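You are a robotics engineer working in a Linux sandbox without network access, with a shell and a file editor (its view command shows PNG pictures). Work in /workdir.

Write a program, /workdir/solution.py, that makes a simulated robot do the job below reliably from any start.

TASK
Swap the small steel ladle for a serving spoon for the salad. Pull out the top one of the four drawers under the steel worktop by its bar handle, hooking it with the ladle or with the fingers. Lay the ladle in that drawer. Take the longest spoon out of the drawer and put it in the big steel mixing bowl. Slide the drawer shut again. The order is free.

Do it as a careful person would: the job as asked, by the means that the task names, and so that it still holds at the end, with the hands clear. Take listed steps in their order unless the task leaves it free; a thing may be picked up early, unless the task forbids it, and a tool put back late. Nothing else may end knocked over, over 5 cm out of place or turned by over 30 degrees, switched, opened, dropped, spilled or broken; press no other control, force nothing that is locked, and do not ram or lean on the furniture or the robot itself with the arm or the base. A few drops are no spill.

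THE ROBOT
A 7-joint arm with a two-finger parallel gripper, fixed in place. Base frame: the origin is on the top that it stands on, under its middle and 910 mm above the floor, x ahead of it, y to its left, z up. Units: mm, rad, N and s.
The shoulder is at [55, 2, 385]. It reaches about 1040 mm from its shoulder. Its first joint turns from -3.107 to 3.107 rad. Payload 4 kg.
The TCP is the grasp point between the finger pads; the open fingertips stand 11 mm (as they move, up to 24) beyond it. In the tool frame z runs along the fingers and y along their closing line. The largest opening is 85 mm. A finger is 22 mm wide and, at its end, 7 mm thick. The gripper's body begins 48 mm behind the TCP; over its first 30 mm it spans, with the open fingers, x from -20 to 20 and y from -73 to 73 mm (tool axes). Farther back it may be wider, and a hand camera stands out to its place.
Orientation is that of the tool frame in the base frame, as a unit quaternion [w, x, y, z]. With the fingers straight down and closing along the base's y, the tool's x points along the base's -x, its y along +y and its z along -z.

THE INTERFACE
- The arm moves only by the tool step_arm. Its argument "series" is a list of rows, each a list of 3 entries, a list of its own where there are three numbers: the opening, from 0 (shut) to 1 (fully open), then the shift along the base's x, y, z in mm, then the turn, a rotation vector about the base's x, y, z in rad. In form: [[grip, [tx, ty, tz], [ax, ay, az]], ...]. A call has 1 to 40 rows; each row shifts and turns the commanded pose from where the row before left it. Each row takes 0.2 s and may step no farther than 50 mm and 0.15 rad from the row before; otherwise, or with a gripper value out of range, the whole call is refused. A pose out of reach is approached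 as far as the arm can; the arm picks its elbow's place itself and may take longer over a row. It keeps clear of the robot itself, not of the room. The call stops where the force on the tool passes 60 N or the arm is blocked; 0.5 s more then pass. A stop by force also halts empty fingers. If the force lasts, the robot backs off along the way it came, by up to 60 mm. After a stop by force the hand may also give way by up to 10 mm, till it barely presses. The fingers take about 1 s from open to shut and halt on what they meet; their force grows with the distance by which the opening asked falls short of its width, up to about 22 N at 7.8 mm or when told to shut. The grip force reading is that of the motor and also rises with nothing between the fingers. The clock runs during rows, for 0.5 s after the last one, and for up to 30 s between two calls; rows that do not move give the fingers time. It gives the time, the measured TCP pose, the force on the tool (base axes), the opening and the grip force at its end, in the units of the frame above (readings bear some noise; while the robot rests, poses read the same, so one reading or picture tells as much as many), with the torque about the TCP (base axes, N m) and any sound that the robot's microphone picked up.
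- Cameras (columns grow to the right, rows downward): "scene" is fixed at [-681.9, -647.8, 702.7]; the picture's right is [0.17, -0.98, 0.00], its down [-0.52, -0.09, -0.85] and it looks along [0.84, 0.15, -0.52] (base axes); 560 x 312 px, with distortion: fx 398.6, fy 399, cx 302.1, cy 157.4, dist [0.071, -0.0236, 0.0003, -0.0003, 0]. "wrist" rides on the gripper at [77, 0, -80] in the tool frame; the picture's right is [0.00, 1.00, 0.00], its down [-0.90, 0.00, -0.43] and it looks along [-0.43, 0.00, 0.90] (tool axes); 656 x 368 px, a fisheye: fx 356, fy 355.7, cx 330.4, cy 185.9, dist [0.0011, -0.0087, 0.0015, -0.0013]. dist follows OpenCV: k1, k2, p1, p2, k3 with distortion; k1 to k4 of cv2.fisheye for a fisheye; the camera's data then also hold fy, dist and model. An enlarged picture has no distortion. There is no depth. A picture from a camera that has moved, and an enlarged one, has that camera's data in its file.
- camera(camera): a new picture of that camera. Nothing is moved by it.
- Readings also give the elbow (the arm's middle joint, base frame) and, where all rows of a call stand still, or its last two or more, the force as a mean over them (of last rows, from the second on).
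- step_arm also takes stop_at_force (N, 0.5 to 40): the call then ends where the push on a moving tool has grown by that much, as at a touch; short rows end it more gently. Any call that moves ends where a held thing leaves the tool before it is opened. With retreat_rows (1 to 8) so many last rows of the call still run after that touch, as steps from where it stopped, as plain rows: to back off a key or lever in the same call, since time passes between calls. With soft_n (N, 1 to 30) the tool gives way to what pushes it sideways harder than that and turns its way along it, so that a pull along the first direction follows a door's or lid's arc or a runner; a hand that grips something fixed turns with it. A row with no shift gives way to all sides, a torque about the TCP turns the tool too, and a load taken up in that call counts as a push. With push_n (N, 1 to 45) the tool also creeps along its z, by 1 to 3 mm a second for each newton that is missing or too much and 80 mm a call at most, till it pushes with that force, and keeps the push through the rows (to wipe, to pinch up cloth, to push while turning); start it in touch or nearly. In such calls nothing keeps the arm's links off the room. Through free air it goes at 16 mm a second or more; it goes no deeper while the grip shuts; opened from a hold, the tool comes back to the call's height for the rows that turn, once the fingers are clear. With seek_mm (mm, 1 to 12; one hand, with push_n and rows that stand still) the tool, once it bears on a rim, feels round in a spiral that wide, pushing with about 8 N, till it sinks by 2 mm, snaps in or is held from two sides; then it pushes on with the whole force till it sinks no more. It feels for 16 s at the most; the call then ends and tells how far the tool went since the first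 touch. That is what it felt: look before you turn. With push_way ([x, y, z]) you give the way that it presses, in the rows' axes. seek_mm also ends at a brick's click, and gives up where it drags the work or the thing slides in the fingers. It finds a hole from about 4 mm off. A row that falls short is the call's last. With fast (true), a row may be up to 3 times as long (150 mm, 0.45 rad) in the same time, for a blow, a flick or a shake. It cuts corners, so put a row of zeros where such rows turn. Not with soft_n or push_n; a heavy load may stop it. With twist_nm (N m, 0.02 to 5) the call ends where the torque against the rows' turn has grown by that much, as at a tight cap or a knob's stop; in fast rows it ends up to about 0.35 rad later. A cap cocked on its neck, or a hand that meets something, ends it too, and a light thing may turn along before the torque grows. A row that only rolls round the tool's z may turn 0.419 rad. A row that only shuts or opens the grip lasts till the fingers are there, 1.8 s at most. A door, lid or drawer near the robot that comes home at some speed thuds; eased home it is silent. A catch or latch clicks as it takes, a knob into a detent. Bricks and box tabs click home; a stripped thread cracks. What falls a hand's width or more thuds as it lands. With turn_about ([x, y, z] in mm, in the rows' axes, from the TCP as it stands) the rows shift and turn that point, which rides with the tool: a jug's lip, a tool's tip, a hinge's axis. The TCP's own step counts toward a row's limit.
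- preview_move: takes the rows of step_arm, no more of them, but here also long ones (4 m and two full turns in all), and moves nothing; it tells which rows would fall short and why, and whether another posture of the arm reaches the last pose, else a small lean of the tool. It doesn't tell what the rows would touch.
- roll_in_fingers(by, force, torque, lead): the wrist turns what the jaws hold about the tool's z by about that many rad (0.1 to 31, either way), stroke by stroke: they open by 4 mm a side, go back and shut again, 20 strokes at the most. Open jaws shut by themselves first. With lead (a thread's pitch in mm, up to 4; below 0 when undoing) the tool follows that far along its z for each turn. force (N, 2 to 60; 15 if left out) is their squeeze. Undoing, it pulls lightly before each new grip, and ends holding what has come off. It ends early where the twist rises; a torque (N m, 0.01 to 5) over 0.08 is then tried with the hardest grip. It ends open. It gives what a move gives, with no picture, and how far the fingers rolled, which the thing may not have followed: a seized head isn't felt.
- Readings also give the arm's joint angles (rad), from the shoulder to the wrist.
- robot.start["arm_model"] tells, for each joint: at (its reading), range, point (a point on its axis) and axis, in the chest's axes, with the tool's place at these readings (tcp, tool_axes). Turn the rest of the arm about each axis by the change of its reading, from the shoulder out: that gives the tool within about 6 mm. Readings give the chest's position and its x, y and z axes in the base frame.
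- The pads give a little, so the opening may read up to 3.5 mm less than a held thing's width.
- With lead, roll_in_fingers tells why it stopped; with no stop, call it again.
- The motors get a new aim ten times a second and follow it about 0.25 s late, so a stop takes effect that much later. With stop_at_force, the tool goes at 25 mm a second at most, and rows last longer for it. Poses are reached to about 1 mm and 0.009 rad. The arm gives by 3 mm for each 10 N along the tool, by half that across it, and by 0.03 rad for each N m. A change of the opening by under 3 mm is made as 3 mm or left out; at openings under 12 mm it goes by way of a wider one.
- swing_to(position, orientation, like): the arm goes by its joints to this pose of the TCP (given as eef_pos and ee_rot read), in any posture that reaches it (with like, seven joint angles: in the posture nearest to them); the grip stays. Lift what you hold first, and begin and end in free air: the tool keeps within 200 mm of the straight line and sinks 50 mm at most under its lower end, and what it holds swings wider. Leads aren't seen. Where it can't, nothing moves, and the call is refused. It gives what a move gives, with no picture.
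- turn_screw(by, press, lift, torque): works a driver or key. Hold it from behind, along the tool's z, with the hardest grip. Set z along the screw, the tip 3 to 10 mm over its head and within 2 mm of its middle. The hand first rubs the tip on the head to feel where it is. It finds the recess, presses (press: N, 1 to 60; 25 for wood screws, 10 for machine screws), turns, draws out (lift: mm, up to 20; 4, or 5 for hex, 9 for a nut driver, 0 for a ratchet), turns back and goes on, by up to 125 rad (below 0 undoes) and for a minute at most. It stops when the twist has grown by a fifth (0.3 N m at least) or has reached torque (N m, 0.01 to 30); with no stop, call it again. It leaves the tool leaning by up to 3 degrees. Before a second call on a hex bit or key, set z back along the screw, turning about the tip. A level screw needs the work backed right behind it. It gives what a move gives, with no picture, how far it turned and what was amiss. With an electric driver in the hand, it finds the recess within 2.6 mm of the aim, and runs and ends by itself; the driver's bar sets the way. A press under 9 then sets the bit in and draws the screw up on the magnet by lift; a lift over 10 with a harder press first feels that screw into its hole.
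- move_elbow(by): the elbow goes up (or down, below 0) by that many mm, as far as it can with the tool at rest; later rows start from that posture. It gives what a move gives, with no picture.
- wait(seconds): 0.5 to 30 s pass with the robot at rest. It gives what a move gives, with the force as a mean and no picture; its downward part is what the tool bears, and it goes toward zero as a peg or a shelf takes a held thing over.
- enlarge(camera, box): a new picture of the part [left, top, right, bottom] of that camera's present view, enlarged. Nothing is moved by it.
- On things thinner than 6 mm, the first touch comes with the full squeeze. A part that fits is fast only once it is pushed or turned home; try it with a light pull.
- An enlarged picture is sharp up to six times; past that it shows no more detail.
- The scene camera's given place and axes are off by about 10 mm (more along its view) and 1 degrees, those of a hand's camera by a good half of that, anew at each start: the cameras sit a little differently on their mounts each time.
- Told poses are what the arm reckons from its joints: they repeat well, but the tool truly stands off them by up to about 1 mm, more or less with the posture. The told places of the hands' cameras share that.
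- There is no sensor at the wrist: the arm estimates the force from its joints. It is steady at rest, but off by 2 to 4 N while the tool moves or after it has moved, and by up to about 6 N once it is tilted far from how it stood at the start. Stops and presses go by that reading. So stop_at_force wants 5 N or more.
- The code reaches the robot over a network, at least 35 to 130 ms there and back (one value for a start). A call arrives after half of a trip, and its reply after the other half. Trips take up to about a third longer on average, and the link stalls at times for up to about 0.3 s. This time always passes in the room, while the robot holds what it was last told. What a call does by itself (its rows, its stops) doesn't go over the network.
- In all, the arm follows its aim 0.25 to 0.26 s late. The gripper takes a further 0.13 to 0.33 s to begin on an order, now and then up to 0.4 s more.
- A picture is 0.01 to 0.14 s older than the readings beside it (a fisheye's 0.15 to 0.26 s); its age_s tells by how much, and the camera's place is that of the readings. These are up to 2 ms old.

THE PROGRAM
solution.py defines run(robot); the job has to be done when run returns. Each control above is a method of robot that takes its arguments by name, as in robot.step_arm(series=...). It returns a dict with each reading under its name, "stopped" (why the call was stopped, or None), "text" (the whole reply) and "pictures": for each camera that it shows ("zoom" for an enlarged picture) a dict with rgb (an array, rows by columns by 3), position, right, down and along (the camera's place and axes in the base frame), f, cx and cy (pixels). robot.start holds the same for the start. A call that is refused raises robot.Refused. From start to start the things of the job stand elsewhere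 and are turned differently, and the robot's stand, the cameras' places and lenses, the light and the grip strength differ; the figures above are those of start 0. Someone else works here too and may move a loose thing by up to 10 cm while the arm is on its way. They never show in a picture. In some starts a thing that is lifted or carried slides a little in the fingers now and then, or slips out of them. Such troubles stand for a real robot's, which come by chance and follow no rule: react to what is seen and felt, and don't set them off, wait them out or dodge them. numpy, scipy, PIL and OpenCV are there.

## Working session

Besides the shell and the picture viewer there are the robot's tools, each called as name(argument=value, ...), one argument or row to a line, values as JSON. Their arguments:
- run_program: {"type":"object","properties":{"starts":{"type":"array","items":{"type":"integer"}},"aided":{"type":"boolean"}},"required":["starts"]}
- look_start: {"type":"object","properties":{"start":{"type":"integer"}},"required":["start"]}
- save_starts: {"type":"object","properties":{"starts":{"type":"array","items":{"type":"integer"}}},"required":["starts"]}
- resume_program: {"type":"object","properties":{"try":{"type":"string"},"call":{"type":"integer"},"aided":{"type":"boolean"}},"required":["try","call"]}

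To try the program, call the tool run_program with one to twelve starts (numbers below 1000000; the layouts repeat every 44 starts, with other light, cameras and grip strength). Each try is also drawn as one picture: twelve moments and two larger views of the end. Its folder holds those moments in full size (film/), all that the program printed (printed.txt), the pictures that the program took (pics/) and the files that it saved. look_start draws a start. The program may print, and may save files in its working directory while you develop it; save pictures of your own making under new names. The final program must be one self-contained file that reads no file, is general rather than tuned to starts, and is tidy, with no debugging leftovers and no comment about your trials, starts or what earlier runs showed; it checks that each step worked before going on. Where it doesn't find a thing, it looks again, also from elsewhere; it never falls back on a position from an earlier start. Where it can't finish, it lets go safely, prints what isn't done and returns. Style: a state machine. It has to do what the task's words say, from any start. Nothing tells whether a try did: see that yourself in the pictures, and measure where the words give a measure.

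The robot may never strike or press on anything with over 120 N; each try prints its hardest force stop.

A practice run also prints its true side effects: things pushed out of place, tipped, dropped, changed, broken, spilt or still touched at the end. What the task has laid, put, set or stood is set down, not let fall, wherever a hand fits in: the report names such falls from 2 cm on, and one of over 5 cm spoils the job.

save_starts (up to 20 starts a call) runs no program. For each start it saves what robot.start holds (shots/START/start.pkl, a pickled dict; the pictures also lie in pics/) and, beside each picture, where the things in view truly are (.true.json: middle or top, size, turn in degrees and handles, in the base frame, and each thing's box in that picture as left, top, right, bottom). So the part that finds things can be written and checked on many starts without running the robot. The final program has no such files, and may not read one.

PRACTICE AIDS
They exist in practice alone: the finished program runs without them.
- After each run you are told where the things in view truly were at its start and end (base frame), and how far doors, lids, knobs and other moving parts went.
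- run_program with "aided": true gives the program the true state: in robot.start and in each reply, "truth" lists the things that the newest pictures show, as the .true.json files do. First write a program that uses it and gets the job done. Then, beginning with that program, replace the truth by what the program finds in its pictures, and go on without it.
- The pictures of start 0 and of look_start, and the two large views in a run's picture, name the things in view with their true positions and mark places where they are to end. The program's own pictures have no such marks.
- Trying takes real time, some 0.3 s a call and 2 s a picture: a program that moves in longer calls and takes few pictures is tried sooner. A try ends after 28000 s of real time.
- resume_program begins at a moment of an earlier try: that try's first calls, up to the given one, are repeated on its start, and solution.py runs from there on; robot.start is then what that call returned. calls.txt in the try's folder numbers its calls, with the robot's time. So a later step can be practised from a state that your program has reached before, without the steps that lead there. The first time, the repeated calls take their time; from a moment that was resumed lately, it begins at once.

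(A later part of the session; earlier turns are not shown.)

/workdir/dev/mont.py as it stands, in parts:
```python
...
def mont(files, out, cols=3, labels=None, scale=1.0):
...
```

View /workdir/dev/m.png

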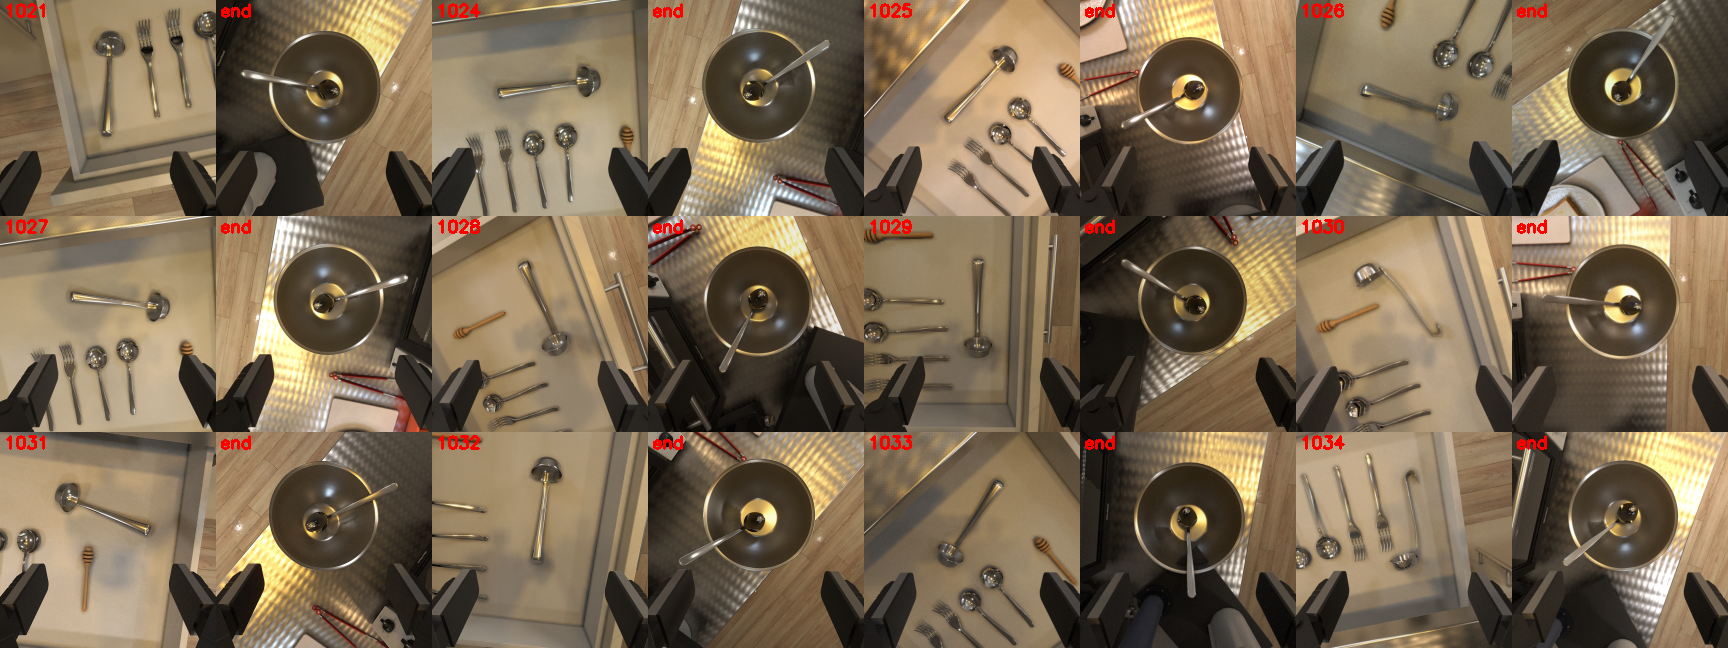

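```bash
cd /workdir; for d in runs/03[678]_* runs/041_*; do echo -n "$(basename $d): "; tr '\n' '|' < $d/printed.txt | cut -c1-200; echo; done | grep -v ": Done.|$"; cat dev/plain.py; cat dev/mont.py; ls runs/041_start1030/pics | grep png | tr '\n' ' '
```

```text
036_start1004: TAKE_LADLE: the ladle has left the fingers|Done.|






036_start1010: LAY_LADLE: the ladle has left the fingers|TAKE_LADLE: the ladle has left the fingers|TAKE_LADLE: the ladle is not to be seen|LAY_LADLE: the ladle is not to be seen in the drawer|LAY_LADLE: the ladle i


037_start1010: TAKE_SPOON: the spoon has left the fingers|TAKE_SPOON: the spoon has left the fingers|Done.|









038_start1020: PUT_SPOON: the spoon has left the fingers|Done.|

038_start1021: PUT_SPOON: the bowl is out of reach with this hold of the spoon|TAKE_SPOON: the spoon has left the fingers|TAKE_SPOON: the spoon is out of reach|TAKE_SPOON: the spoon is out of reach|TAKE_SPOON: the s



041_start1021: TAKE_LADLE: the fingers met something on their way down|Done.|



041_start1026: LAY_LADLE: the ladle has left the fingers|LAY_LADLE: the ladle has left the fingers|Done.|


041_start1028: TAKE_SPOON: the spoon has left the fingers|TAKE_SPOON: the spoon has left the fingers|Done.|


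041_start1030: TAKE_LADLE: the fingers did not shut on the ladle's handle|Done.|

041_start1031: TAKE_LADLE: the fingers did not shut on the ladle's handle|Done.|



041_start1034: TAKE_LADLE: the fingers did not shut on the ladle's handle|Done.|

"""replays of tries that saved no finds"""
exec(open('/workdir/dev/lib.py').read())
class Plain:
    def __init__(s,r,pulled):
        s.dir=sorted(glob.glob(f'/workdir/runs/*{r}'))[-1]; s.start=int(s.dir.split('start')[1]); s.arm,s.room=layout(s.start%44); s.room.pulled=pulled
        f=f'/tmp/mount{s.start}.pkl'; W=sorted(glob.glob(s.dir+'/pics/*wrist.png'))
        if not os.path.exists(f):
            shots=[s.data(x) for x in W[1:6]]; m=find_mount([Picture(x,np.zeros(6),None) for x in shots[:3]+[s.data(W[0])]])
            *down,aside,spun=(Picture(x,m,85.) for x in shots); m=find_turn(down[-1],spun,aside,m); pickle.dump(m,open(f,'wb'))
        s.mount=pickle.load(open(f,'rb'))
    def data(s,f): return {k:v for k,v in load(f).items() if v is not None}
    def pic(s,n): return Picture(s.data(glob.glob(s.dir+f'/pics/{n:03d}_*.png')[0]),s.mount,85.)
def parts(p,room,z,g): return match([unhidden(p,room,z)],functools.partial(utensil_model,g.shape,7.),g.origin,g.axes,1.)[0]
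import sys, cv2, numpy as np
def mont(files, out, cols=3, labels=None, scale=1.0):
    ims=[cv2.imread(f) if isinstance(f,str) else f for f in files]
    ims=[cv2.resize(i,None,fx=scale,fy=scale,interpolation=cv2.INTER_AREA if scale<1 else cv2.INTER_CUBIC) if scale!=1 else i for i in ims]
    h=max(i.shape[0] for i in ims); w=max(i.shape[1] for i in ims)
    rows=(len(ims)+cols-1)//cols
    M=np.zeros((rows*h,cols*w,3),np.uint8)
    for k,i in enumerate(ims):
        i=i.copy()
        if i.ndim==2: i=cv2.cvtColor(i,cv2.COLOR_GRAY2BGR)
        if labels: cv2.putText(i,str(labels[k]),(4,16),0,0.55,(0,0,255),2)
        M[(k//cols)*h:(k//cols)*h+i.shape[0],(k%cols)*w:(k%cols)*w+i.shape[1]]=i
    cv2.imwrite(out,M)
if __name__=='__main__':
    mont(sys.argv[3:],sys.argv[1],int(sys.argv[2]),[f.split('/')[-1][:-4] for f in sys.argv[3:]])
000_scene.png 000_wrist.png 005_wrist.png 008_wrist.png 012_wrist.png 017_wrist.png 023_wrist.png 028_wrist.png 033_zoom.png 038_zoom.png 042_zoom.png 062_zoom.png 078_zoom.png 083_zoom.png 087_zoom.png 091_zoom.png 095_zoom.png 099_zoom.png 116_wrist.png 121_wrist.png 128_zoom.png 131_zoom.png 136_zoom.png 139_zoom.png 152_zoom.png 156_zoom.png 159_zoom.png 163_zoom.png 183_zoom.png 187_zoom.png 201_zoom.png 205_zoom.png 
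```

```bash
cd /workdir; cat dev/p_see.py
```

```text
NOTES = []
NOTE = NOTES.append
# ---------------------------------------------------------------- pictures

class Outline:
    """Points along curves, each with the curve's direction there and the number of the part that it belongs to."""

    def __init__(self, *parts, spacing=4.0):
        rows = []
        for number, curves in enumerate(parts):
            for curve in map(np.array, curves):
                run = np.append(0, np.cumsum(np.linalg.norm(np.diff(curve, axis=0), axis=1)))
                marks = np.linspace(0, run[-1], int(run[-1] / spacing) + 2)
                knots = np.column_stack([np.interp(marks, run, column) for column in curve.T])
                steps = np.diff(knots, axis=0)
                rows.append(np.column_stack([knots[1:] - steps / 2, steps / np.linalg.norm(steps, axis=1)[:, None],
                                             np.full(len(steps), number)]))
        rows = np.vstack(rows).astype(np.float32)
        self.points, self.tangents = rows[:, :3], rows[:, 3:6]
        self.members = np.float32(rows[:, 6:] == np.arange(len(parts)))


def edge_tensor(image):
    """The gradient at twice its angle, so that both sides of a line add up; its length is the edge's energy."""
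    gx, gy = (cv2.Scharr(image, cv2.CV_32F, *order) / 32 for order in ((1, 0), (0, 1)))
    tensor = cv2.GaussianBlur(np.dstack([(gx * gx - gy * gy).mean(2), (2 * gx * gy).mean(2)]), (0, 0), 0.6)
    return tensor, np.linalg.norm(tensor, axis=2)


class Picture:
    """A picture of the hand camera, turned into a field that tells where sharp edges are and how they run."""

    def __init__(self, data, mount, opening):
        self.data = data
        self.told_axes = np.column_stack([data[name] for name in ("right", "down", "along")])
        self.R = self.told_axes @ CAMERA_AXES.T
        self.p = data["position"] - self.R @ CAMERA_PLACE
        self.set_mount(mount)
        light = cv2.GaussianBlur(np.log(data["rgb"].astype(np.float32) + 12), (0, 0), 0.7)
        self.texture = np.clip((light - cv2.GaussianBlur(light, (0, 0), 3)).mean(2), -0.1, 0.1)
        tensor, energy = edge_tensor(light)
        _, detail = edge_tensor(light - 0.85 * cv2.GaussianBlur(light, (0, 0), 1.9))
        self.sharpness = detail / (detail + max(6 * np.median(detail), 1e-4))
        field = tensor * (self.sharpness / (cv2.dilate(energy, np.ones((3, 3))) + 1e-9))[..., None]
        self.fields = {0: np.dstack([field, np.ones_like(energy)])}
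        if opening is not None:
            self.hide_fingers(opening)

    def set_mount(self, mount):
        """Corrects the camera's told place by a shift and by a turn about the TCP, both in its own axes."""
        spin = Rotation.from_rotvec(self.told_axes @ mount[3:]).as_matrix()
        self.eye = np.float32(self.p + spin @ (self.data["position"] + self.told_axes @ mount[:3] - self.p))
        self.axes = np.float32(spin @ self.told_axes)

    def project(self, points):
        data = self.data
        x, y, z = np.moveaxis((np.asarray(points, np.float32) - self.eye) @ self.axes, -1, 0)
        if data.get("model") == "fisheye":
            off_axis = np.hypot(x, y) + 1e-6
            angle = np.arctan2(off_axis, z)
            scale = angle * np.polyval(np.float32([*data["dist"][::-1], 1]), angle * angle) / off_axis
        else:
            scale = 1 / np.maximum(z, 1e-3)
        return data["cx"] + data["f"] * x * scale, data["cy"] + data.get("fy", data["f"]) * y * scale

    def ground(self, height):
        """Where the ray of each pixel of an enlarged picture comes down to this height."""
        v, u = np.indices(self.sharpness.shape, np.float32)
        rays = np.dstack([u - self.data["cx"], v - self.data["cy"], np.full_like(u, self.data["f"])]) @ self.axes.T
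        return self.eye + rays * ((height - self.eye[2]) / np.minimum(rays[..., 2:], -1e-3))

    def only(self, mask):
        """A copy of the picture with all but these pixels out of view."""
        part = copy.copy(self)
        part.fields = {0: self.fields[0] * mask[..., None]}
        return part

    def hide(self, points):
        """Takes the hull of these points, given in tool axes, out of view."""
        covered, corners = np.zeros(self.sharpness.shape, np.uint8), self.project(self.p + points @ self.R.T)
        cv2.fillConvexPoly(covered, cv2.convexHull(np.int32(np.clip(np.column_stack(corners), -1e4, 1e4))), 1)
        self.fields = self.only(covered == 0).fields

    def hide_fingers(self, opening):
        half, tip = opening / 2, tip_reach(opening)
        for side, box in itertools.product((1, -1), (((-13, 13), (half - 1.5, half + 13), (tip - 40, tip + 1)),
                                                     ((-20, 20), (half - 8, half + 32), (tip - 64, tip - 34)))):
            self.hide(np.array(list(itertools.product(*box))) * [1, side, 1])

    def sample(self, image, u, v):
        u, v, shape = np.float32(u).reshape(-1, u.shape[-1]), np.float32(v).reshape(-1, u.shape[-1]), u.shape
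        chunks = [cv2.remap(image, u[i:i + 30000], v[i:i + 30000], cv2.INTER_LINEAR) for i in range(0, len(u), 30000)]
        return np.concatenate(chunks).reshape(shape + image.shape[2:])

    def edges_near(self, points):
        """Whether sharp edges show close to each of these points."""
        strength = cv2.GaussianBlur(np.hypot(*np.moveaxis(self.fields[0], -1, 0)[:2]), (0, 0), 5)
        return self.sample(cv2.dilate(strength, np.ones((9, 9))), *self.project(points[None] + 10 * UP))[0] > 0.12

    def busy(self, points):
        """Whether something shows at each of these points of a plain surface."""
        strength = cv2.GaussianBlur(np.hypot(*np.moveaxis(self.fields[0], -1, 0)[:2]), (0, 0), 2)
        return self.sample(strength, *self.project(points)) > 0.2

    def agreement(self, points, tangents, blur=0):
        """How well, from -1 to 1, an edge runs along each point's tangent, and whether the point is in view."""
        if blur not in self.fields:
            gain = np.float32([1 + blur / 2, 1 + blur / 2, 1])
            self.fields[blur] = np.clip(cv2.GaussianBlur(self.fields[0], (0, 0), blur) * gain, -1, 1)
        u, v = self.project(points)
        du, dv = np.subtract(self.project(points + tangents), (u, v))
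        a, b, seen = np.moveaxis(self.sample(self.fields[blur], u, v), -1, 0)
        return (a * (dv * dv - du * du) - b * 2 * du * dv) / (du * du + dv * dv + 1e-9), seen


def climb(score, start, steps):
    """The nearest peak of score, and its height."""
    start, steps = np.array(start, float), np.array(steps, float)
    simplex = np.vstack([np.zeros(len(start)), np.eye(len(start))])
    best = optimize.minimize(lambda x: -score(start + x * steps), simplex[0], method="Nelder-Mead",
                             options=dict(initial_simplex=simplex, xatol=0.05, fatol=1e-3, maxfev=300))
    return start + best.x * steps, -best.fun


def highest(found):
    return max(found, key=lambda peak: peak[1])


def peaks(scores, places, apart, count):
    """The indices of the best scores whose places lie apart from each other."""
    found, left = [], np.array(scores, float)
    while len(found) < count and np.isfinite(left.max(initial=-np.inf)):
        found.append(int(np.argmax(left)))
        left[np.linalg.norm(places - places[found[-1]], axis=1) < apart] = -np.inf
    return found


def match(pictures, model, origins, axes, slack=0.0, least_seen=0.6):
    """For each origin, how well each part of a model placed there shows, give or take slack mm.

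    A model gives its outline for the way to the eye. A part counts as poorer where less than the share
    least_seen of it is in view.
    """
    origins, total, seen = np.reshape(origins, (-1, 1, 3)), 0, 0
    for picture in pictures:
        to_eye = picture.eye - origins.mean(axis=(0, 1))
        outline = model(*np.round(unit(to_eye) @ axes, 1))
        blur = np.round(2 * slack * picture.data["f"] / np.linalg.norm(to_eye)) / 2
        points, tangents = np.float32(origins + outline.points @ axes.T), np.float32(outline.tangents @ axes.T)
        shares = np.array(picture.agreement(points, tangents, blur)) @ (outline.members / outline.members.sum(axis=0))
        total, seen = total + shares[0], seen + shares[1]
    return total / np.maximum(seen, least_seen)


# ---------------------------------------------------------------- how the things look

@functools.lru_cache(maxsize=None)
def finger_model(*_):
    return Outline([np.array(edge) * [1, side, 1] for side in (1, -1) for edge in (
        [(11, 48.8, -25), (11, 48.8, 5)], [(11, 43.75, -25), (11, 43.75, 5)], [(-11.2, 42.5, -22), (-11.2, 42.5, 5)],
        [(8.8, 43.5, 10.3), (8.8, 48, 10.3)], [(6, 42.5, 11.1), (-6, 42.5, 11.1)], [(11, 44, -26.5), (11, 48, -26.5)])],
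        spacing=2)


@functools.lru_cache(maxsize=None)
def edge_model(*_):
    """The bright line on the worktop's rounded edge."""
    return Outline([[(-900, EDGE + 2.4, 0), (900, EDGE + 2.4, 0)]], spacing=12)


@functools.lru_cache(maxsize=None)
def bar_model(*toward):
    """The streaks along a bar handle and its posts, and the places beside and beyond it where none should be."""
    x, y = np.eye(3)[:2]
    across_bar, across_post = unit(np.cross(x, toward)), unit(np.cross(y, toward))

    def along_bar(offsets, start, end):
        return [[offset * across_bar + side * u * x for u in (start, end)] for offset in offsets for side in (1, -1)]

    return Outline(along_bar((-6, -3, 0, 3, 6), 0, 98),
                   [[side * 80 * x + offset * across_post + v * y for v in (9, 38)]
                    for offset in (-4, 0, 4) for side in (1, -1)],
                   along_bar((-10, 10), 0, 98), along_bar((-4, 0, 4), 106, 140), spacing=8)


@functools.lru_cache(maxsize=None)
def bowl_model(*_):
    return Outline(*([circle(z * UP, UP, radius)] for radius, z in ((129.5, 123.5), (122, 124), (57, 4))), spacing=10)


def arc(ring, keep):
    """The stretch of a closed curve whose points are marked."""
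    first = np.argmax(keep & ~np.roll(keep, 1))
    return np.roll(ring, -first, axis=0)[:keep.sum()]


@functools.lru_cache(maxsize=None)
def utensil_model(shape, spacing, *toward):
    """The handle's outer and inner half, the head's far contour and its rim, and where a longer thing would go on."""
    marks = np.linspace(*shape.handle[[0, -1], 0], 13)
    outer, inner = shape.sides(marks[:7], toward), shape.sides(marks[6:], toward)
    view = axes_from(toward, [1, 0, 0.01])
    flat = np.float32(shape.head @ view[:, :2])
    hull = shape.head[cv2.convexHull(flat, returnPoints=False)[:, 0]] @ view
    hull[:, 2] = hull[:, 2].mean()
    contour = arc(hull, hull[:, 0] > hull[:, 0].min() + 0.2 * np.ptp(hull[:, 0])) @ view.T
    from_behind = np.dot(shape.inward, toward) >= 0.05
    rim = arc(shape.rim, (shape.rim - shape.tips[1]) @ toward > -1) if from_behind else shape.rim
    return Outline(outer + [[side[0] - [3, 0, 0] for side in outer]], inner, [contour], [rim],
                   [[side[0] + u * unit(side[0] - side[-1]) for u in (18, 45)] for side in outer], spacing=spacing)


def rate_bar(pictures, frame, places, slack):
    bar, posts, beside, beyond = match(pictures, bar_model, frame.origin + places @ frame.axes.T, frame.axes, slack).T
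    return 0.6 * bar + 0.4 * posts - 0.25 * np.maximum(beside, 0) - 0.3 * np.maximum(beyond, 0)


def rate_utensil(picture, thing, slack, shifts=0.0):
    model = functools.partial(utensil_model, thing.shape, 3 + 4 * slack)
    outer, inner, contour, rim, beyond = match([picture], model, thing.origin + shifts, thing.axes, slack).T
    poorest = np.min([outer, inner, 0.65 * contour + 0.35 * rim], axis=0)
    return (outer + inner + contour + rim) / 8 + poorest / 2 - 0.3 * np.maximum(beyond, 0)


def unhidden(picture, room, height):
    """The part of a picture that shows the top at this height, with no furniture or bowl in the way."""
    def ground(z):
        return np.moveaxis(room.frame.local(picture.ground(z)), -1, 0)[:2]

    if height < FLOOR / 2:
        low, high = room.drawer_floor()
        mask = ((ground(0)[1] < EDGE - 3) & (ground(-38)[1] < EDGE - 3) & (ground(-43)[1] > 62 - room.pulled)
                & (ground(FLOOR)[1] < high[1] - 7))
        for z, margin in ((FLOOR + 17, -3), (WALL_TOP, 4)):
            mask &= np.all((ground(z).T > low + margin) & (ground(z).T < high - margin), axis=-1).T
    else:
        mask = np.abs(ground(0)[1] - EDGE) > 7
    if room.bowl is not None:
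        for radius, z in BOWL_PROFILE[2:]:
            mask &= np.linalg.norm((picture.ground(z) - room.bowl.top)[..., :2], axis=2) > radius + 4
    return picture.only(mask)


# ---------------------------------------------------------------- finding things

MAYBE, LIKELY, SURE = 0.36, 0.44, 0.53      # how well a utensil shows


def find_mount(pictures):
    """How the hand camera sits off its told place, from where the open fingers show in its pictures."""
    def score(shifts, roll, slack=0.0):
        total = 0
        for picture in pictures:
            picture.set_mount([0, 0, 0, 0, 0, roll])
            origins = picture.p - shifts @ picture.told_axes.T
            total = total + match([picture], finger_model, origins, picture.R, slack)[:, 0]
        return total / len(pictures)

    shifts = grid((-14, 15), (-14, 15), (-20, 21, 2))
    best, _ = highest(climb(lambda x: score(x[:3], x[3])[0], [*shifts[i], roll], [0.5, 0.5, 1, 0.005])
                      for i in peaks(score(shifts, 0.0, 0.45), shifts, 3, 2) for roll in (-0.01, 0, 0.01))
    return np.array([*best[:3], 0, 0, best[3]])


def find_turn(ahead, spun, aside, mount):
    """The mount with the turn that makes three pictures from one spot agree: downwards, spun round, to the side."""
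    points = (ahead.eye * [1, 1, 0] + grid((-360, 360, 4), (-360, 360, 4), (0, 1))).reshape(180, 180, 3)

    def likeness(other, angles):
        views = []
        for picture in (ahead, other):
            picture.set_mount([*mount[:3], *angles])
            views.append(picture.sample(picture.texture * picture.fields[0][..., 2], *picture.project(points)))
        a, b = (view * (views[0] * views[1] != 0) for view in views)
        return np.sum(a * b) / np.sqrt(np.sum(a * a) * np.sum(b * b) + 1e-9)

    tilts = grid((-0.033, 0.034, 0.003), (-0.033, 0.034, 0.003))
    tilt, _ = climb(lambda x: likeness(spun, [*x, 0]), max(tilts, key=lambda x: likeness(spun, [*x, 0])), [0.001] * 2)
    roll = max(np.arange(-0.035, 0.035, 0.0005), key=lambda x: likeness(aside, [*tilt, x]))
    NOTE([mount[5], likeness(spun, [*tilt, roll]), likeness(aside, [*tilt, roll])])
    return np.array([*mount[:3], *tilt, roll])


def rate_edge(pictures, frame, offsets, slack):
    origins = frame.origin + np.reshape(offsets, (-1, 1)) * frame.y
    return np.array([match([picture], edge_model, origins, frame.axes, slack)[:, 0] for picture in pictures])


def find_edge(pictures):
    """A frame at the long straight edge of the top that the robot stands on, or None."""
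    def score(angle, offsets, slack):
        shares = rate_edge(pictures, Frame([0, 0], heading(angle)), offsets, slack)
        return (shares.mean(axis=0) + shares.min(axis=0)) / 2

    lines = grid((0, 2 * np.pi, 0.012), (-350, -60, 3))
    scores = np.concatenate([score(angle, np.unique(lines[:, 1]), 2.0) for angle in np.unique(lines[:, 0])])
    (angle, offset), quality = highest(climb(lambda x: score(*x, 1.0)[0], lines[i], [0.005, 2])
                                       for i in peaks(scores, lines * [500, 1], 8, 6))
    NOTE(quality)
    return Frame(offset * heading(angle), heading(angle)) if quality > 0.1 else None


def fit_edge(pictures, frame):
    """The frame, shifted and turned to where the worktop's edge shows in pictures taken from over the top."""
    def moved(angle, offset):
        return Frame(frame.at(0, offset, 0), turn(UP, angle) @ frame.y)

    best = np.zeros(2)
    for slack in (3.0, 1.5, 0.7):
        best, _ = climb(lambda x: rate_edge(pictures, moved(*x), 0.0, slack).mean(), best, [0.002 * slack, slack])
    return moved(*best)


def find_drawers(picture, frame):
    """How far along the counter the stack of four drawers is, from their bar handles; or None."""
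    middle = frame.local(picture.eye)[0]
    places = grid((middle - 560, middle + 560, 2), (-10, 11, 2), (BAR_HEIGHT, BAR_HEIGHT + 1))
    scores = np.concatenate([np.mean([rate_bar([picture], frame, part - below * DRAWER_PITCH * UP, 1.0)
                                      for below in range(4)], axis=0) for part in np.array_split(places, 10)])
    NOTE([round(float(scores[i]),2) for i in peaks(scores,places,30,3)])
    return places[scores.argmax(), 0] if scores.max() > 0.23 else None


def find_pull(picture, frame):
    """How far the top drawer is out, from where its bar shows; or None."""
    places = grid((-490, 15, 1), (-8, 9, 2), (BAR_HEIGHT, BAR_HEIGHT + 1))[:, [1, 0, 2]]
    scores = np.concatenate([rate_bar([picture], frame, part, 0.7) for part in np.array_split(places, 20)])
    NOTE([round(float(scores[i]),2) for i in peaks(scores,places,30,2)])
    return -places[scores.argmax(), 1] if scores.max() > 0.38 else None


def find_bowl(pictures, room):
    """The mixing bowl on the worktop, or None."""
    def score(feet, axes, slack):
        return match(pictures, bowl_model, feet, axes, slack) @ [0.5, 0.3, 0.2]

    def fit(place):
        def rate(x, slack):
            bowl = Bowl(x[:2], x[2:])
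            return score(bowl.foot, bowl.axes, slack)[0] - 0.5 * np.hypot(*x[2:])

        best = [*place[:2], 0, 0]
        for slack in (3.0, 1.0):
            best, quality = climb(lambda x: rate(x, slack), best, slack * np.array([2, 2, 0.015, 0.015]))
        return Bowl(best[:2], best[2:]), quality

    places = room.frame.origin + grid((-650, 651, 5), (50, 420, 5), (0, 1)) @ room.frame.axes.T
    bowl, quality = highest(fit(places[i]) for i in peaks(score(places, np.eye(3), 3.0), places, 8, 5))
    NOTE([quality, np.degrees(np.arccos(bowl.axes[2,2]))])
    return bowl if quality > 0.35 else None


def bowl_shows(picture, room):
    """Whether the bowl's rim, of which little may be in view, runs where it is thought to be."""
    feet = room.bowl.foot + grid((-6, 7, 2), (-6, 7, 2), (0, 1))
    quality = match([picture], bowl_model, feet, room.bowl.axes, 1.5, least_seen=0.12)[:, :2].mean(axis=1).max()
    NOTE(quality)
    return quality > 0.3


def best_apart(guesses, count):
    """The best ways of lying that differ from each other, out of these pairs of a way and its score."""
    marks = np.array([[*place, *(100 * heading(bearing)), 20 * roll] for (place, bearing, roll), _ in guesses])
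    return [guesses[i][0] for i in peaks([score for _, score in guesses], marks, 15, count)]


class Scan:
    """Looks in a picture for a utensil on the top at this height. A way of lying is a place, a bearing and a roll."""

    def __init__(self, shape, picture, room, height):
        self.shape, self.frame, self.picture = shape, room.frame, unhidden(picture, room, height)
        self.low, self.high = room.drawer_floor() if height == FLOOR else np.array([(-650, EDGE - 100), (650, 400)])
        places = self.frame.origin + grid(*zip(self.low, self.high, (7, 7)), (height, height + 1)) @ self.frame.axes.T
        self.places = places[self.picture.edges_near(places)]

    def rate(self, places, bearing, roll, slack):
        """How well the utensil shows at each of these places; it counts against it if it would go through a wall."""
        thing, places = Utensil.lying(self.shape, np.zeros(3), bearing, roll), np.reshape(places, (-1, 3))
        middles, spread = self.frame.local(places)[:, :2], thing.at(self.shape.points) @ self.frame.axes[:, :2]
        low, high = middles + spread.min(axis=0), middles + spread.max(axis=0)
        beyond = np.maximum(self.low - low, high - self.high).max(axis=1)
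        return rate_utensil(self.picture, thing, slack, places[:, None]) - 0.02 * np.maximum(beyond - 2 - 2 * slack, 0)

    def settle(self, place, bearing, roll):
        """The best of the ways of lying close to this one, and its score."""
        places = place + grid((-18, 19, 3), (-7.5, 8, 2.5), (0, 1)) @ turn(UP, bearing).T
        bearings = bearing + np.radians(np.arange(-5, 6, 2))
        scores = np.array([self.rate(places, other, roll, 1.7) for other in bearings])
        i, j = np.unravel_index(scores.argmax(), scores.shape)
        return (places[j], bearings[i], roll), scores.max()

    def fit(self, place, bearing, roll):
        """The utensil lying about like this that shows best, and how well it does."""
        def way(x):
            rolled = np.clip(roll + 0.45 * np.tanh(x[3]), -self.shape.most_roll, self.shape.most_roll)
            return place + [x[0], x[1], 0], bearing + x[2], rolled

        best = np.zeros(4)
        for slack in (2.5, 1.0):
            best, quality = climb(lambda x: self.rate(*way(x), slack)[0] - self.shape.roll_cost * abs(way(x)[2]),
                                  best, slack * np.array([1, 1, 0.01, 0.2]))
        return Utensil.lying(self.shape, *way(best)), quality

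    def sweep(self, rolls):
        """The best fits in all of the picture."""
        guesses = []
        for roll, bearing in itertools.product(rolls if len(self.places) else (), np.radians(np.arange(0, 360, 6))):
            scores = self.rate(self.places, bearing, roll, 3.5)
            guesses += [((self.places[i], bearing, roll), scores[i]) for i in peaks(scores, self.places, 30, 3)]
        guesses = [self.settle(*guess) for guess in best_apart(guesses, 30 * len(rolls))]
        return [self.fit(*guess) for guess in best_apart(guesses, 4)]


def newness(thing, room):
    """It speaks for a ladle in the drawer that the floor under it was free at first, and against it if it was not."""
    if thing is None or thing.shape is not LADLE or thing.ground() != FLOOR or room.first_floor_map is None:
        return 0.0
    spine = room.frame.local(thing.at(LADLE.spine(np.arange(-80.0, 90, 10))))[:, :2]
    mapped = spine[:, 1] < EDGE - 25
    return np.mean(mapped * np.where(room.first_floor_map.gap(spine) > 6, 0.14, -0.14))


def find_lying(shape, pictures, room, height, expected=None):
    """The likeliest utensil of this shape on the worktop or on the drawer's floor, and how well it shows."""
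    scans, fits = [Scan(shape, picture, room, height) for picture in pictures], [(None, 0.0)]
    if expected is not None:
        (x, y, _), bearing, _ = expected.rest()
        fits += [scan.fit(*scan.settle(np.array([x, y, height]), bearing, roll)[0])
                 for scan in scans for roll in itertools.chain(*shape.rolls)]
    for rolls in shape.rolls:
        if highest(fits)[1] < SURE:
            fits += [fit for scan in scans for fit in scan.sweep(rolls)]
    NOTE([len(fits),round(float(highest(fits)[1]),2),round(float(max([q for t, q in fits if t is None or np.abs(t.origin - highest(fits)[0].origin).max() > 50])),2)])
    return highest((thing, quality + newness(thing, room)) for thing, quality in fits)


def find_in_bowl(picture, room):
    """The spoon that leans in the bowl, or None."""
    def moved(thing, x):
        return Utensil(SPOON, thing.origin + x[:3], thing.axes @ Rotation.from_rotvec(x[3:]).as_matrix())

    def fit(thing):
        best, quality = climb(lambda x: rate_utensil(picture, moved(thing, x), 1.5)[0], np.zeros(6),
                              [3, 3, 3, 0.15, 0.04, 0.03])
        return moved(thing, best), quality

    guesses = [room.bowl.holding(leaning_spoon(lean, roll, skew), bearing)
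               for lean, roll, skew, bearing in itertools.product(
                   (0.5, 0.6, 0.67, 0.78), (0,), (-0.15, -0.07, 0, 0.07, 0.15), np.arange(0, 6.28, 0.06))]
    scores = [rate_utensil(picture, thing, 3.5)[0] for thing in guesses]
    marks = np.array([thing.ends().ravel() for thing in guesses])
    thing, quality = highest(fit(guesses[i]) for i in peaks(scores, marks, 15, 4))
    NOTE(quality)
    return thing if quality > 0.3 else None


def crowding(pictures, thing, u):
    """How much of the drawer's floor is taken where the fingers would come down to grasp a thing's handle at u."""
    if thing.ground() != FLOOR:
        return 0.0
    finger = grid((-13, 14, 2), (PICK_OPENING / 2, PICK_OPENING / 2 + 10, 2), (FLOOR + 6, FLOOR + 7))
    fingers = np.array([finger, finger * [1, -1, 1]]) @ turn(UP, thing.rest()[1]).T
    points = thing.at(thing.shape.spine(u)) * [1, 1, 0] + fingers
    return max((picture.busy(points).mean() for picture in pictures), default=0.0)


class FloorMap:
    """How far each place of the open drawer's floor is from anything that lies there, or from what is not seen."""
    CELL = 2.0

    def __init__(self, pictures, room):
        self.corner = np.array([-HALF_WIDTH, FRONT_WALL - room.pulled])
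        xs, ys = np.arange(self.corner[0], HALF_WIDTH, self.CELL), np.arange(self.corner[1], EDGE, self.CELL)
        cells = np.stack([*np.meshgrid(xs, ys, indexing="ij"), np.full((len(xs), len(ys)), FLOOR + 6)], axis=-1)
        points = room.frame.origin + cells @ room.frame.axes.T
        seen, taken = np.zeros((2, len(xs), len(ys)), bool)
        for picture in (unhidden(picture, room, FLOOR) for picture in pictures):
            seen |= picture.sample(picture.fields[0][..., 2], *picture.project(points)) > 0.9
            taken |= picture.busy(points)
        self.distances = ndimage.distance_transform_edt(np.pad(seen & ~taken, 1))[1:-1, 1:-1] * self.CELL

    def gap(self, places):
        cells = np.moveaxis((places - self.corner) / self.CELL, -1, 0)
        return ndimage.map_coordinates(self.distances, cells, order=0)
```

```bash
cd /workdir; cat > /tmp/v.py <<'EOF'
import sys,glob; sys.path.insert(0,'/workdir/dev')
from mont import mont
ims=[];lab=[]
for s in (1021,1030,1031,1034):
    Z=sorted(glob.glob(f'/workdir/runs/041_start{s}/pics/*zoom.png'))
    n=[int(z.split('/')[-1][:3]) for z in Z]; print(s,n)
    sel=Z[-9:-3] if s!=1021 else Z[-10:-4]
    ims+=sel; lab+=[f"{s}:{z.split('/')[-1][:3]}" for z in sel]
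mont(ims,'/workdir/dev/m.png',6,lab,.42)
EOF
python /tmp/v.py
```

```text
1021 [36, 41, 45, 65, 81, 88, 93, 98, 102, 106, 137, 142, 145, 149, 161, 166, 169, 173, 195, 200, 214, 219]
1030 [33, 38, 42, 62, 78, 83, 87, 91, 95, 99, 128, 131, 136, 139, 152, 156, 159, 163, 183, 187, 201, 205]
1031 [33, 39, 44, 64, 83, 88, 91, 95, 99, 103, 129, 134, 138, 143, 156, 160, 166, 169, 188, 193, 207, 211]
1034 [29, 34, 38, 55, 73, 78, 82, 87, 91, 95, 129, 134, 138, 142, 156, 160, 164, 167, 186, 191, 205, 209]
```

View /workdir/dev/m.png

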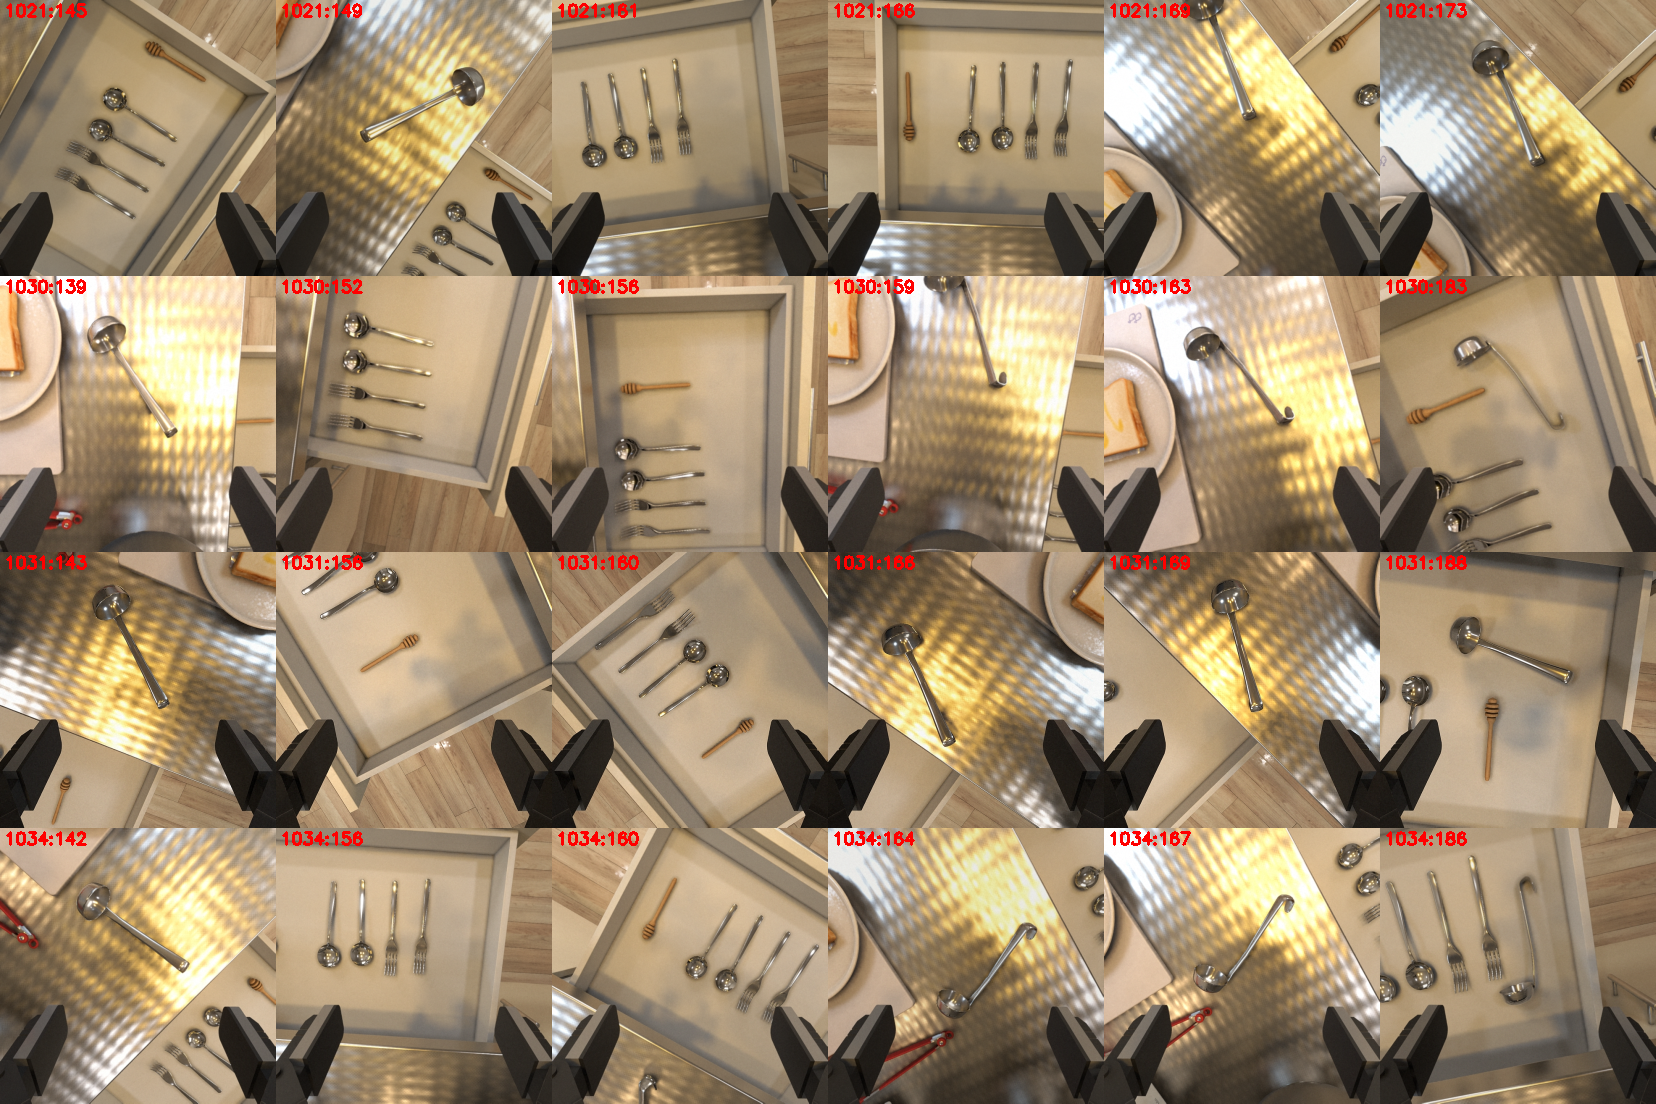

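```bash
cd /workdir; cat dev/probe.py; echo ----; cat dev/probe2.py; sed -n 108,132p runs/041_start1030/calls.txt | tr '\n' ';'; echo; sed -n 118,140p runs/041_start1021/calls.txt | tr '\n' ';'; echo;  sed -n 112,136p runs/041_start1034/calls.txt | tr '\n' ';'
```

```text
def run(robot):
    arm=Arm(robot)
    T={t['name']:t for t in robot.start['truth']}
    d=T['top drawer']; F=Frame(d['handles'][0],-np.array(d['axis']))
    arm.travel(F.at(-170,-100,250),axes_from(-UP,-F.y)); arm.set_opening(0)
    for ang,zs in((0,(-81,-150,-165,-200)),(20,(-118,)),(45,(-118,)),(70,(-118,)),(90,(-30,-45,-60,-118,-150)),(135,(-118,)),(160,(-118,)),(180,(-45,-60,-70,-80,-118,-150,-190))):
        R=axes_from(-UP,turn(UP,np.radians(ang))@-F.y); out=[]
        arm.line(F.at(-170,-110,zs[0]),R)
        for z in zs:
            y0=-55 if ang<90 else -62 if ang==90 else -105
            arm.line(F.at(-170,y0,z),R)
            arm.follow([(F.at(-170,15,z),R)],step=3,stop_at_force=10)
            out.append((z,round(18-F.local(arm.p)[1])))
            arm.line(F.at(-170,y0,z),R)
        arm.line(F.at(-170,-110,z),R)
        print(ang,out)
----
import json
def run(robot):
    arm=Arm.__new__(Arm); arm.robot=robot; arm.grip=0.0
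    arm.note(robot.wait(seconds=.5))
    o=robot.camera(camera='scene'); sc=o['pictures']['scene']
    tgt=arm.p*[1,1,0]+UP*300; tgt[:2]*=0.8
    los=unit(tgt-sc['position']); x=unit(np.cross(los,UP)); x*=np.sign(x@arm.R[:,0])
    z=np.cross(x,los); z*=-np.sign(z[2]); R=axes_from(z,x)
    arm.line(arm.p+UP*100); arm.line(tgt,R)
    d=arm.p-sc['position']; u=sc['cx']+sc['f']*(d@sc['right'])/(d@sc['along']); v=sc['cy']+sc['f']*(d@sc['down'])/(d@sc['along'])
    o=robot.enlarge(camera='scene',box=[int(u-70),int(v-40),int(u+70),int(v+40)])
    json.dump(dict(p=arm.p.tolist(),R=arm.R.tolist(),truth=o.get('truth')),open('log.json','w'))
108 239.5 s wait;109 239.5 s enlarge;110 242.8 s swing_to;111 243.8 s wait;112 243.9 s enlarge;113 251.5 s swing_to;114 253.0 s step_arm;115 254.6 s step_arm;116 257.9 s step_arm;117 259.5 s step_arm;118 261.2 s step_arm;119 263.4 s step_arm;120 266.0 s swing_to;121 267.7 s swing_to;122 268.8 s wait;123 268.8 s enlarge;124 271.7 s swing_to;125 273.6 s swing_to;126 274.6 s wait;127 274.7 s enlarge;128 278.5 s swing_to;129 279.6 s wait;130 279.6 s enlarge;131 294.5 s swing_to;132 295.5 s wait;
118 259.5 s wait;119 259.6 s enlarge;120 265.9 s swing_to;121 268.9 s swing_to;122 270.4 s step_arm;123 272.1 s step_arm;124 274.9 s step_arm;125 276.7 s step_arm;126 278.3 s step_arm;127 280.5 s swing_to;128 282.6 s swing_to;129 283.7 s wait;130 283.8 s enlarge;131 286.2 s swing_to;132 288.2 s swing_to;133 289.3 s wait;134 289.4 s enlarge;135 293.2 s swing_to;136 294.3 s wait;137 294.4 s enlarge;138 309.7 s swing_to;139 310.8 s wait;140 310.9 s enlarge;
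112 235.1 s wait;113 235.2 s enlarge;114 238.4 s swing_to;115 239.5 s wait;116 239.6 s enlarge;117 248.0 s swing_to;118 252.2 s swing_to;119 253.8 s step_arm;120 255.4 s step_arm;121 258.8 s step_arm;122 260.2 s step_arm;123 262.0 s step_arm;124 264.0 s step_arm;125 266.6 s swing_to;126 269.0 s swing_to;127 270.1 s wait;128 270.1 s enlarge;129 273.2 s swing_to;130 275.4 s swing_to;131 276.5 s wait;132 276.6 s enlarge;133 280.3 s swing_to;134 281.4 s wait;135 281.5 s enlarge;136 289.6 s step_arm;
```

```bash
cd /workdir; cat > solution.py <<'EOF'
def run(robot):
    s = robot.start
    print(s.get('eef_pos'), s.get('opening'))
    for cam in ('wrist', 'scene'):
        for t in robot.camera(camera=cam).get('truth', []):
            if t['name'] == 'sauce ladle':
                print(cam, t['centre'], t['yaw'], t.get('tilt'))
EOF
```

```text
(no output)
```

resume_program(
  try="041_start1030",
  call=113,
  aided=true,
)

```text
start 1030: the program ran to its end; ended at 252 s after 2 calls; force stops 0; side effects: none; picture: runs/042_start1030/film.png
truly, at the start (base frame, mm): top drawer middle [585.0, -405.0, -131.0], slid to 0.0 (shut 0.0, open 475.0); sauce ladle middle [676.0, -588.0, 30.0], turned -10.0 degrees; steel mixing bowl middle [431.0, -375.0, 63.0], turned -45.0 degrees; toaster oven temperature dial middle [632.0, -176.0, 192.0], turned to 0.0 degrees (shut 0.0, open 270.0); toaster oven door middle [487.0, -10.0, 143.0], turned to -0.0 degrees (shut 0.0, open 88.0)
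truly, at the end (base frame, mm): top drawer middle [331.0, -659.0, -131.0], slid to 359.5 (shut 0.0, open 475.0); sauce ladle middle [676.0, -588.0, 30.0], turned -10.0 degrees; top drawer inside top [377.0, -613.0, -150.0], turned -45.0 degrees; serving spoon middle [473.0, -339.0, 83.0], turned -141.0 degrees; steel mixing bowl middle [432.0, -375.0, 63.0], turned -45.0 degrees; honey dipper middle [446.0, -700.0, -138.0], turned 47.0 degrees; chopping board middle [878.0, -457.0, 6.0], turned -45.0 degrees; honey bread middle [891.0, -468.0, 27.0]; large plate middle [889.0, -465.0, 23.0], turned -45.0 degrees; foil sheet middle [893.0, -464.0, 18.0], its own corners [[808.0, -467.0, 19.0], [894.0, -550.0, 18.0], [977.0, -465.0, 19.0], [891.0, -377.0, 20.0]], 100% lying open; tongs middle [673.0, -247.0, 15.0], turned 46.0 degrees; soup spoon middle [356.0, -609.0, -140.0], turned 43.0 degrees; soup spoon middle [305.0, -569.0, -140.0], turned 47.0 degrees; toaster oven timer dial middle [632.0, -176.0, 94.0], turned to 0.0 degrees (shut 0.0, open 270.0); fork middle [265.0, -519.0, -139.0], turned 45.0 degrees
truly, parts that move: top drawer slides from 0 (shut) to 475 (open) mm: 0 at the start, 0 to 359.5 on the way, 359.5 at the end; toaster oven temperature dial turns from 0 (shut) to 270 (open) degrees: 0 at the start, 0 to 0 on the way, 0 at the end; toaster oven door turns from 0 (shut) to 88 (open) degrees: -0 at the start, -0 to -0 on the way, -0 at the end; toaster oven timer dial turns from 0 (shut) to 270 (open) degrees: 0 at the start, 0 to 0 on the way, 0 at the end; second drawer slides from 0 (shut) to 475 (open) mm: 0 at the start, 0 to 0 on the way, 0 at the end; third drawer slides from 0 (shut) to 475 (open) mm: 0 at the start, 0 to 0 on the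 way, 0 at the end
[592.5, -571.9, 142.1] 85.2
wrist [676.0, -588.0, 30.0] -10.0 0
scene [676.0, -588.0, 30.0] -10.0 0
```

resume_program(
  try="041_start1030",
  call=115,
  aided=true,
)

```text
start 1030: the program ran to its end; ended at 255 s after 2 calls; force stops 0; side effects: none; picture: runs/043_start1030/film.png
truly, at the start (base frame, mm): top drawer middle [585.0, -405.0, -131.0], slid to 0.0 (shut 0.0, open 475.0); sauce ladle middle [676.0, -588.0, 30.0], turned -10.0 degrees; steel mixing bowl middle [431.0, -375.0, 63.0], turned -45.0 degrees; toaster oven temperature dial middle [632.0, -176.0, 192.0], turned to 0.0 degrees (shut 0.0, open 270.0); toaster oven door middle [487.0, -10.0, 143.0], turned to -0.0 degrees (shut 0.0, open 88.0)
truly, at the end (base frame, mm): top drawer middle [331.0, -659.0, -131.0], slid to 359.5 (shut 0.0, open 475.0); sauce ladle middle [729.0, -631.0, 26.0], turned -19.0 degrees; top drawer inside top [377.0, -613.0, -150.0], turned -45.0 degrees; serving spoon middle [473.0, -339.0, 83.0], turned -141.0 degrees; steel mixing bowl middle [432.0, -375.0, 63.0], turned -45.0 degrees; chopping board middle [878.0, -457.0, 6.0], turned -45.0 degrees; honey bread middle [891.0, -468.0, 27.0]; large plate middle [889.0, -465.0, 23.0], turned -45.0 degrees; honey dipper middle [446.0, -700.0, -138.0], turned 47.0 degrees; foil sheet middle [893.0, -464.0, 18.0], its own corners [[808.0, -467.0, 19.0], [894.0, -550.0, 18.0], [977.0, -465.0, 19.0], [891.0, -377.0, 20.0]], 100% lying open; soup spoon middle [356.0, -609.0, -140.0], turned 43.0 degrees; tongs middle [673.0, -247.0, 15.0], turned 46.0 degrees; soup spoon middle [305.0, -569.0, -140.0], turned 47.0 degrees; toaster oven timer dial middle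 [632.0, -176.0, 94.0], turned to 0.0 degrees (shut 0.0, open 270.0); fork middle [265.0, -519.0, -139.0], turned 45.0 degrees; spoon middle [1038.0, -676.0, 9.0], turned 48.0 degrees
truly, parts that move: top drawer slides from 0 (shut) to 475 (open) mm: 0 at the start, 0 to 359.5 on the way, 359.5 at the end; toaster oven temperature dial turns from 0 (shut) to 270 (open) degrees: 0 at the start, 0 to 0 on the way, 0 at the end; toaster oven door turns from 0 (shut) to 88 (open) degrees: -0 at the start, -0 to -0 on the way, -0 at the end; toaster oven timer dial turns from 0 (shut) to 270 (open) degrees: 0 at the start, 0 to 0 on the way, 0 at the end
[624.9, -576.3, 79.1] 35.5
wrist [729.0, -631.0, 26.0] -19.0 50
scene [729.0, -631.0, 26.0] -19.0 50
```

```bash
cd /workdir; cp dev/final_041.py solution.py
```

```text
(no output)
```

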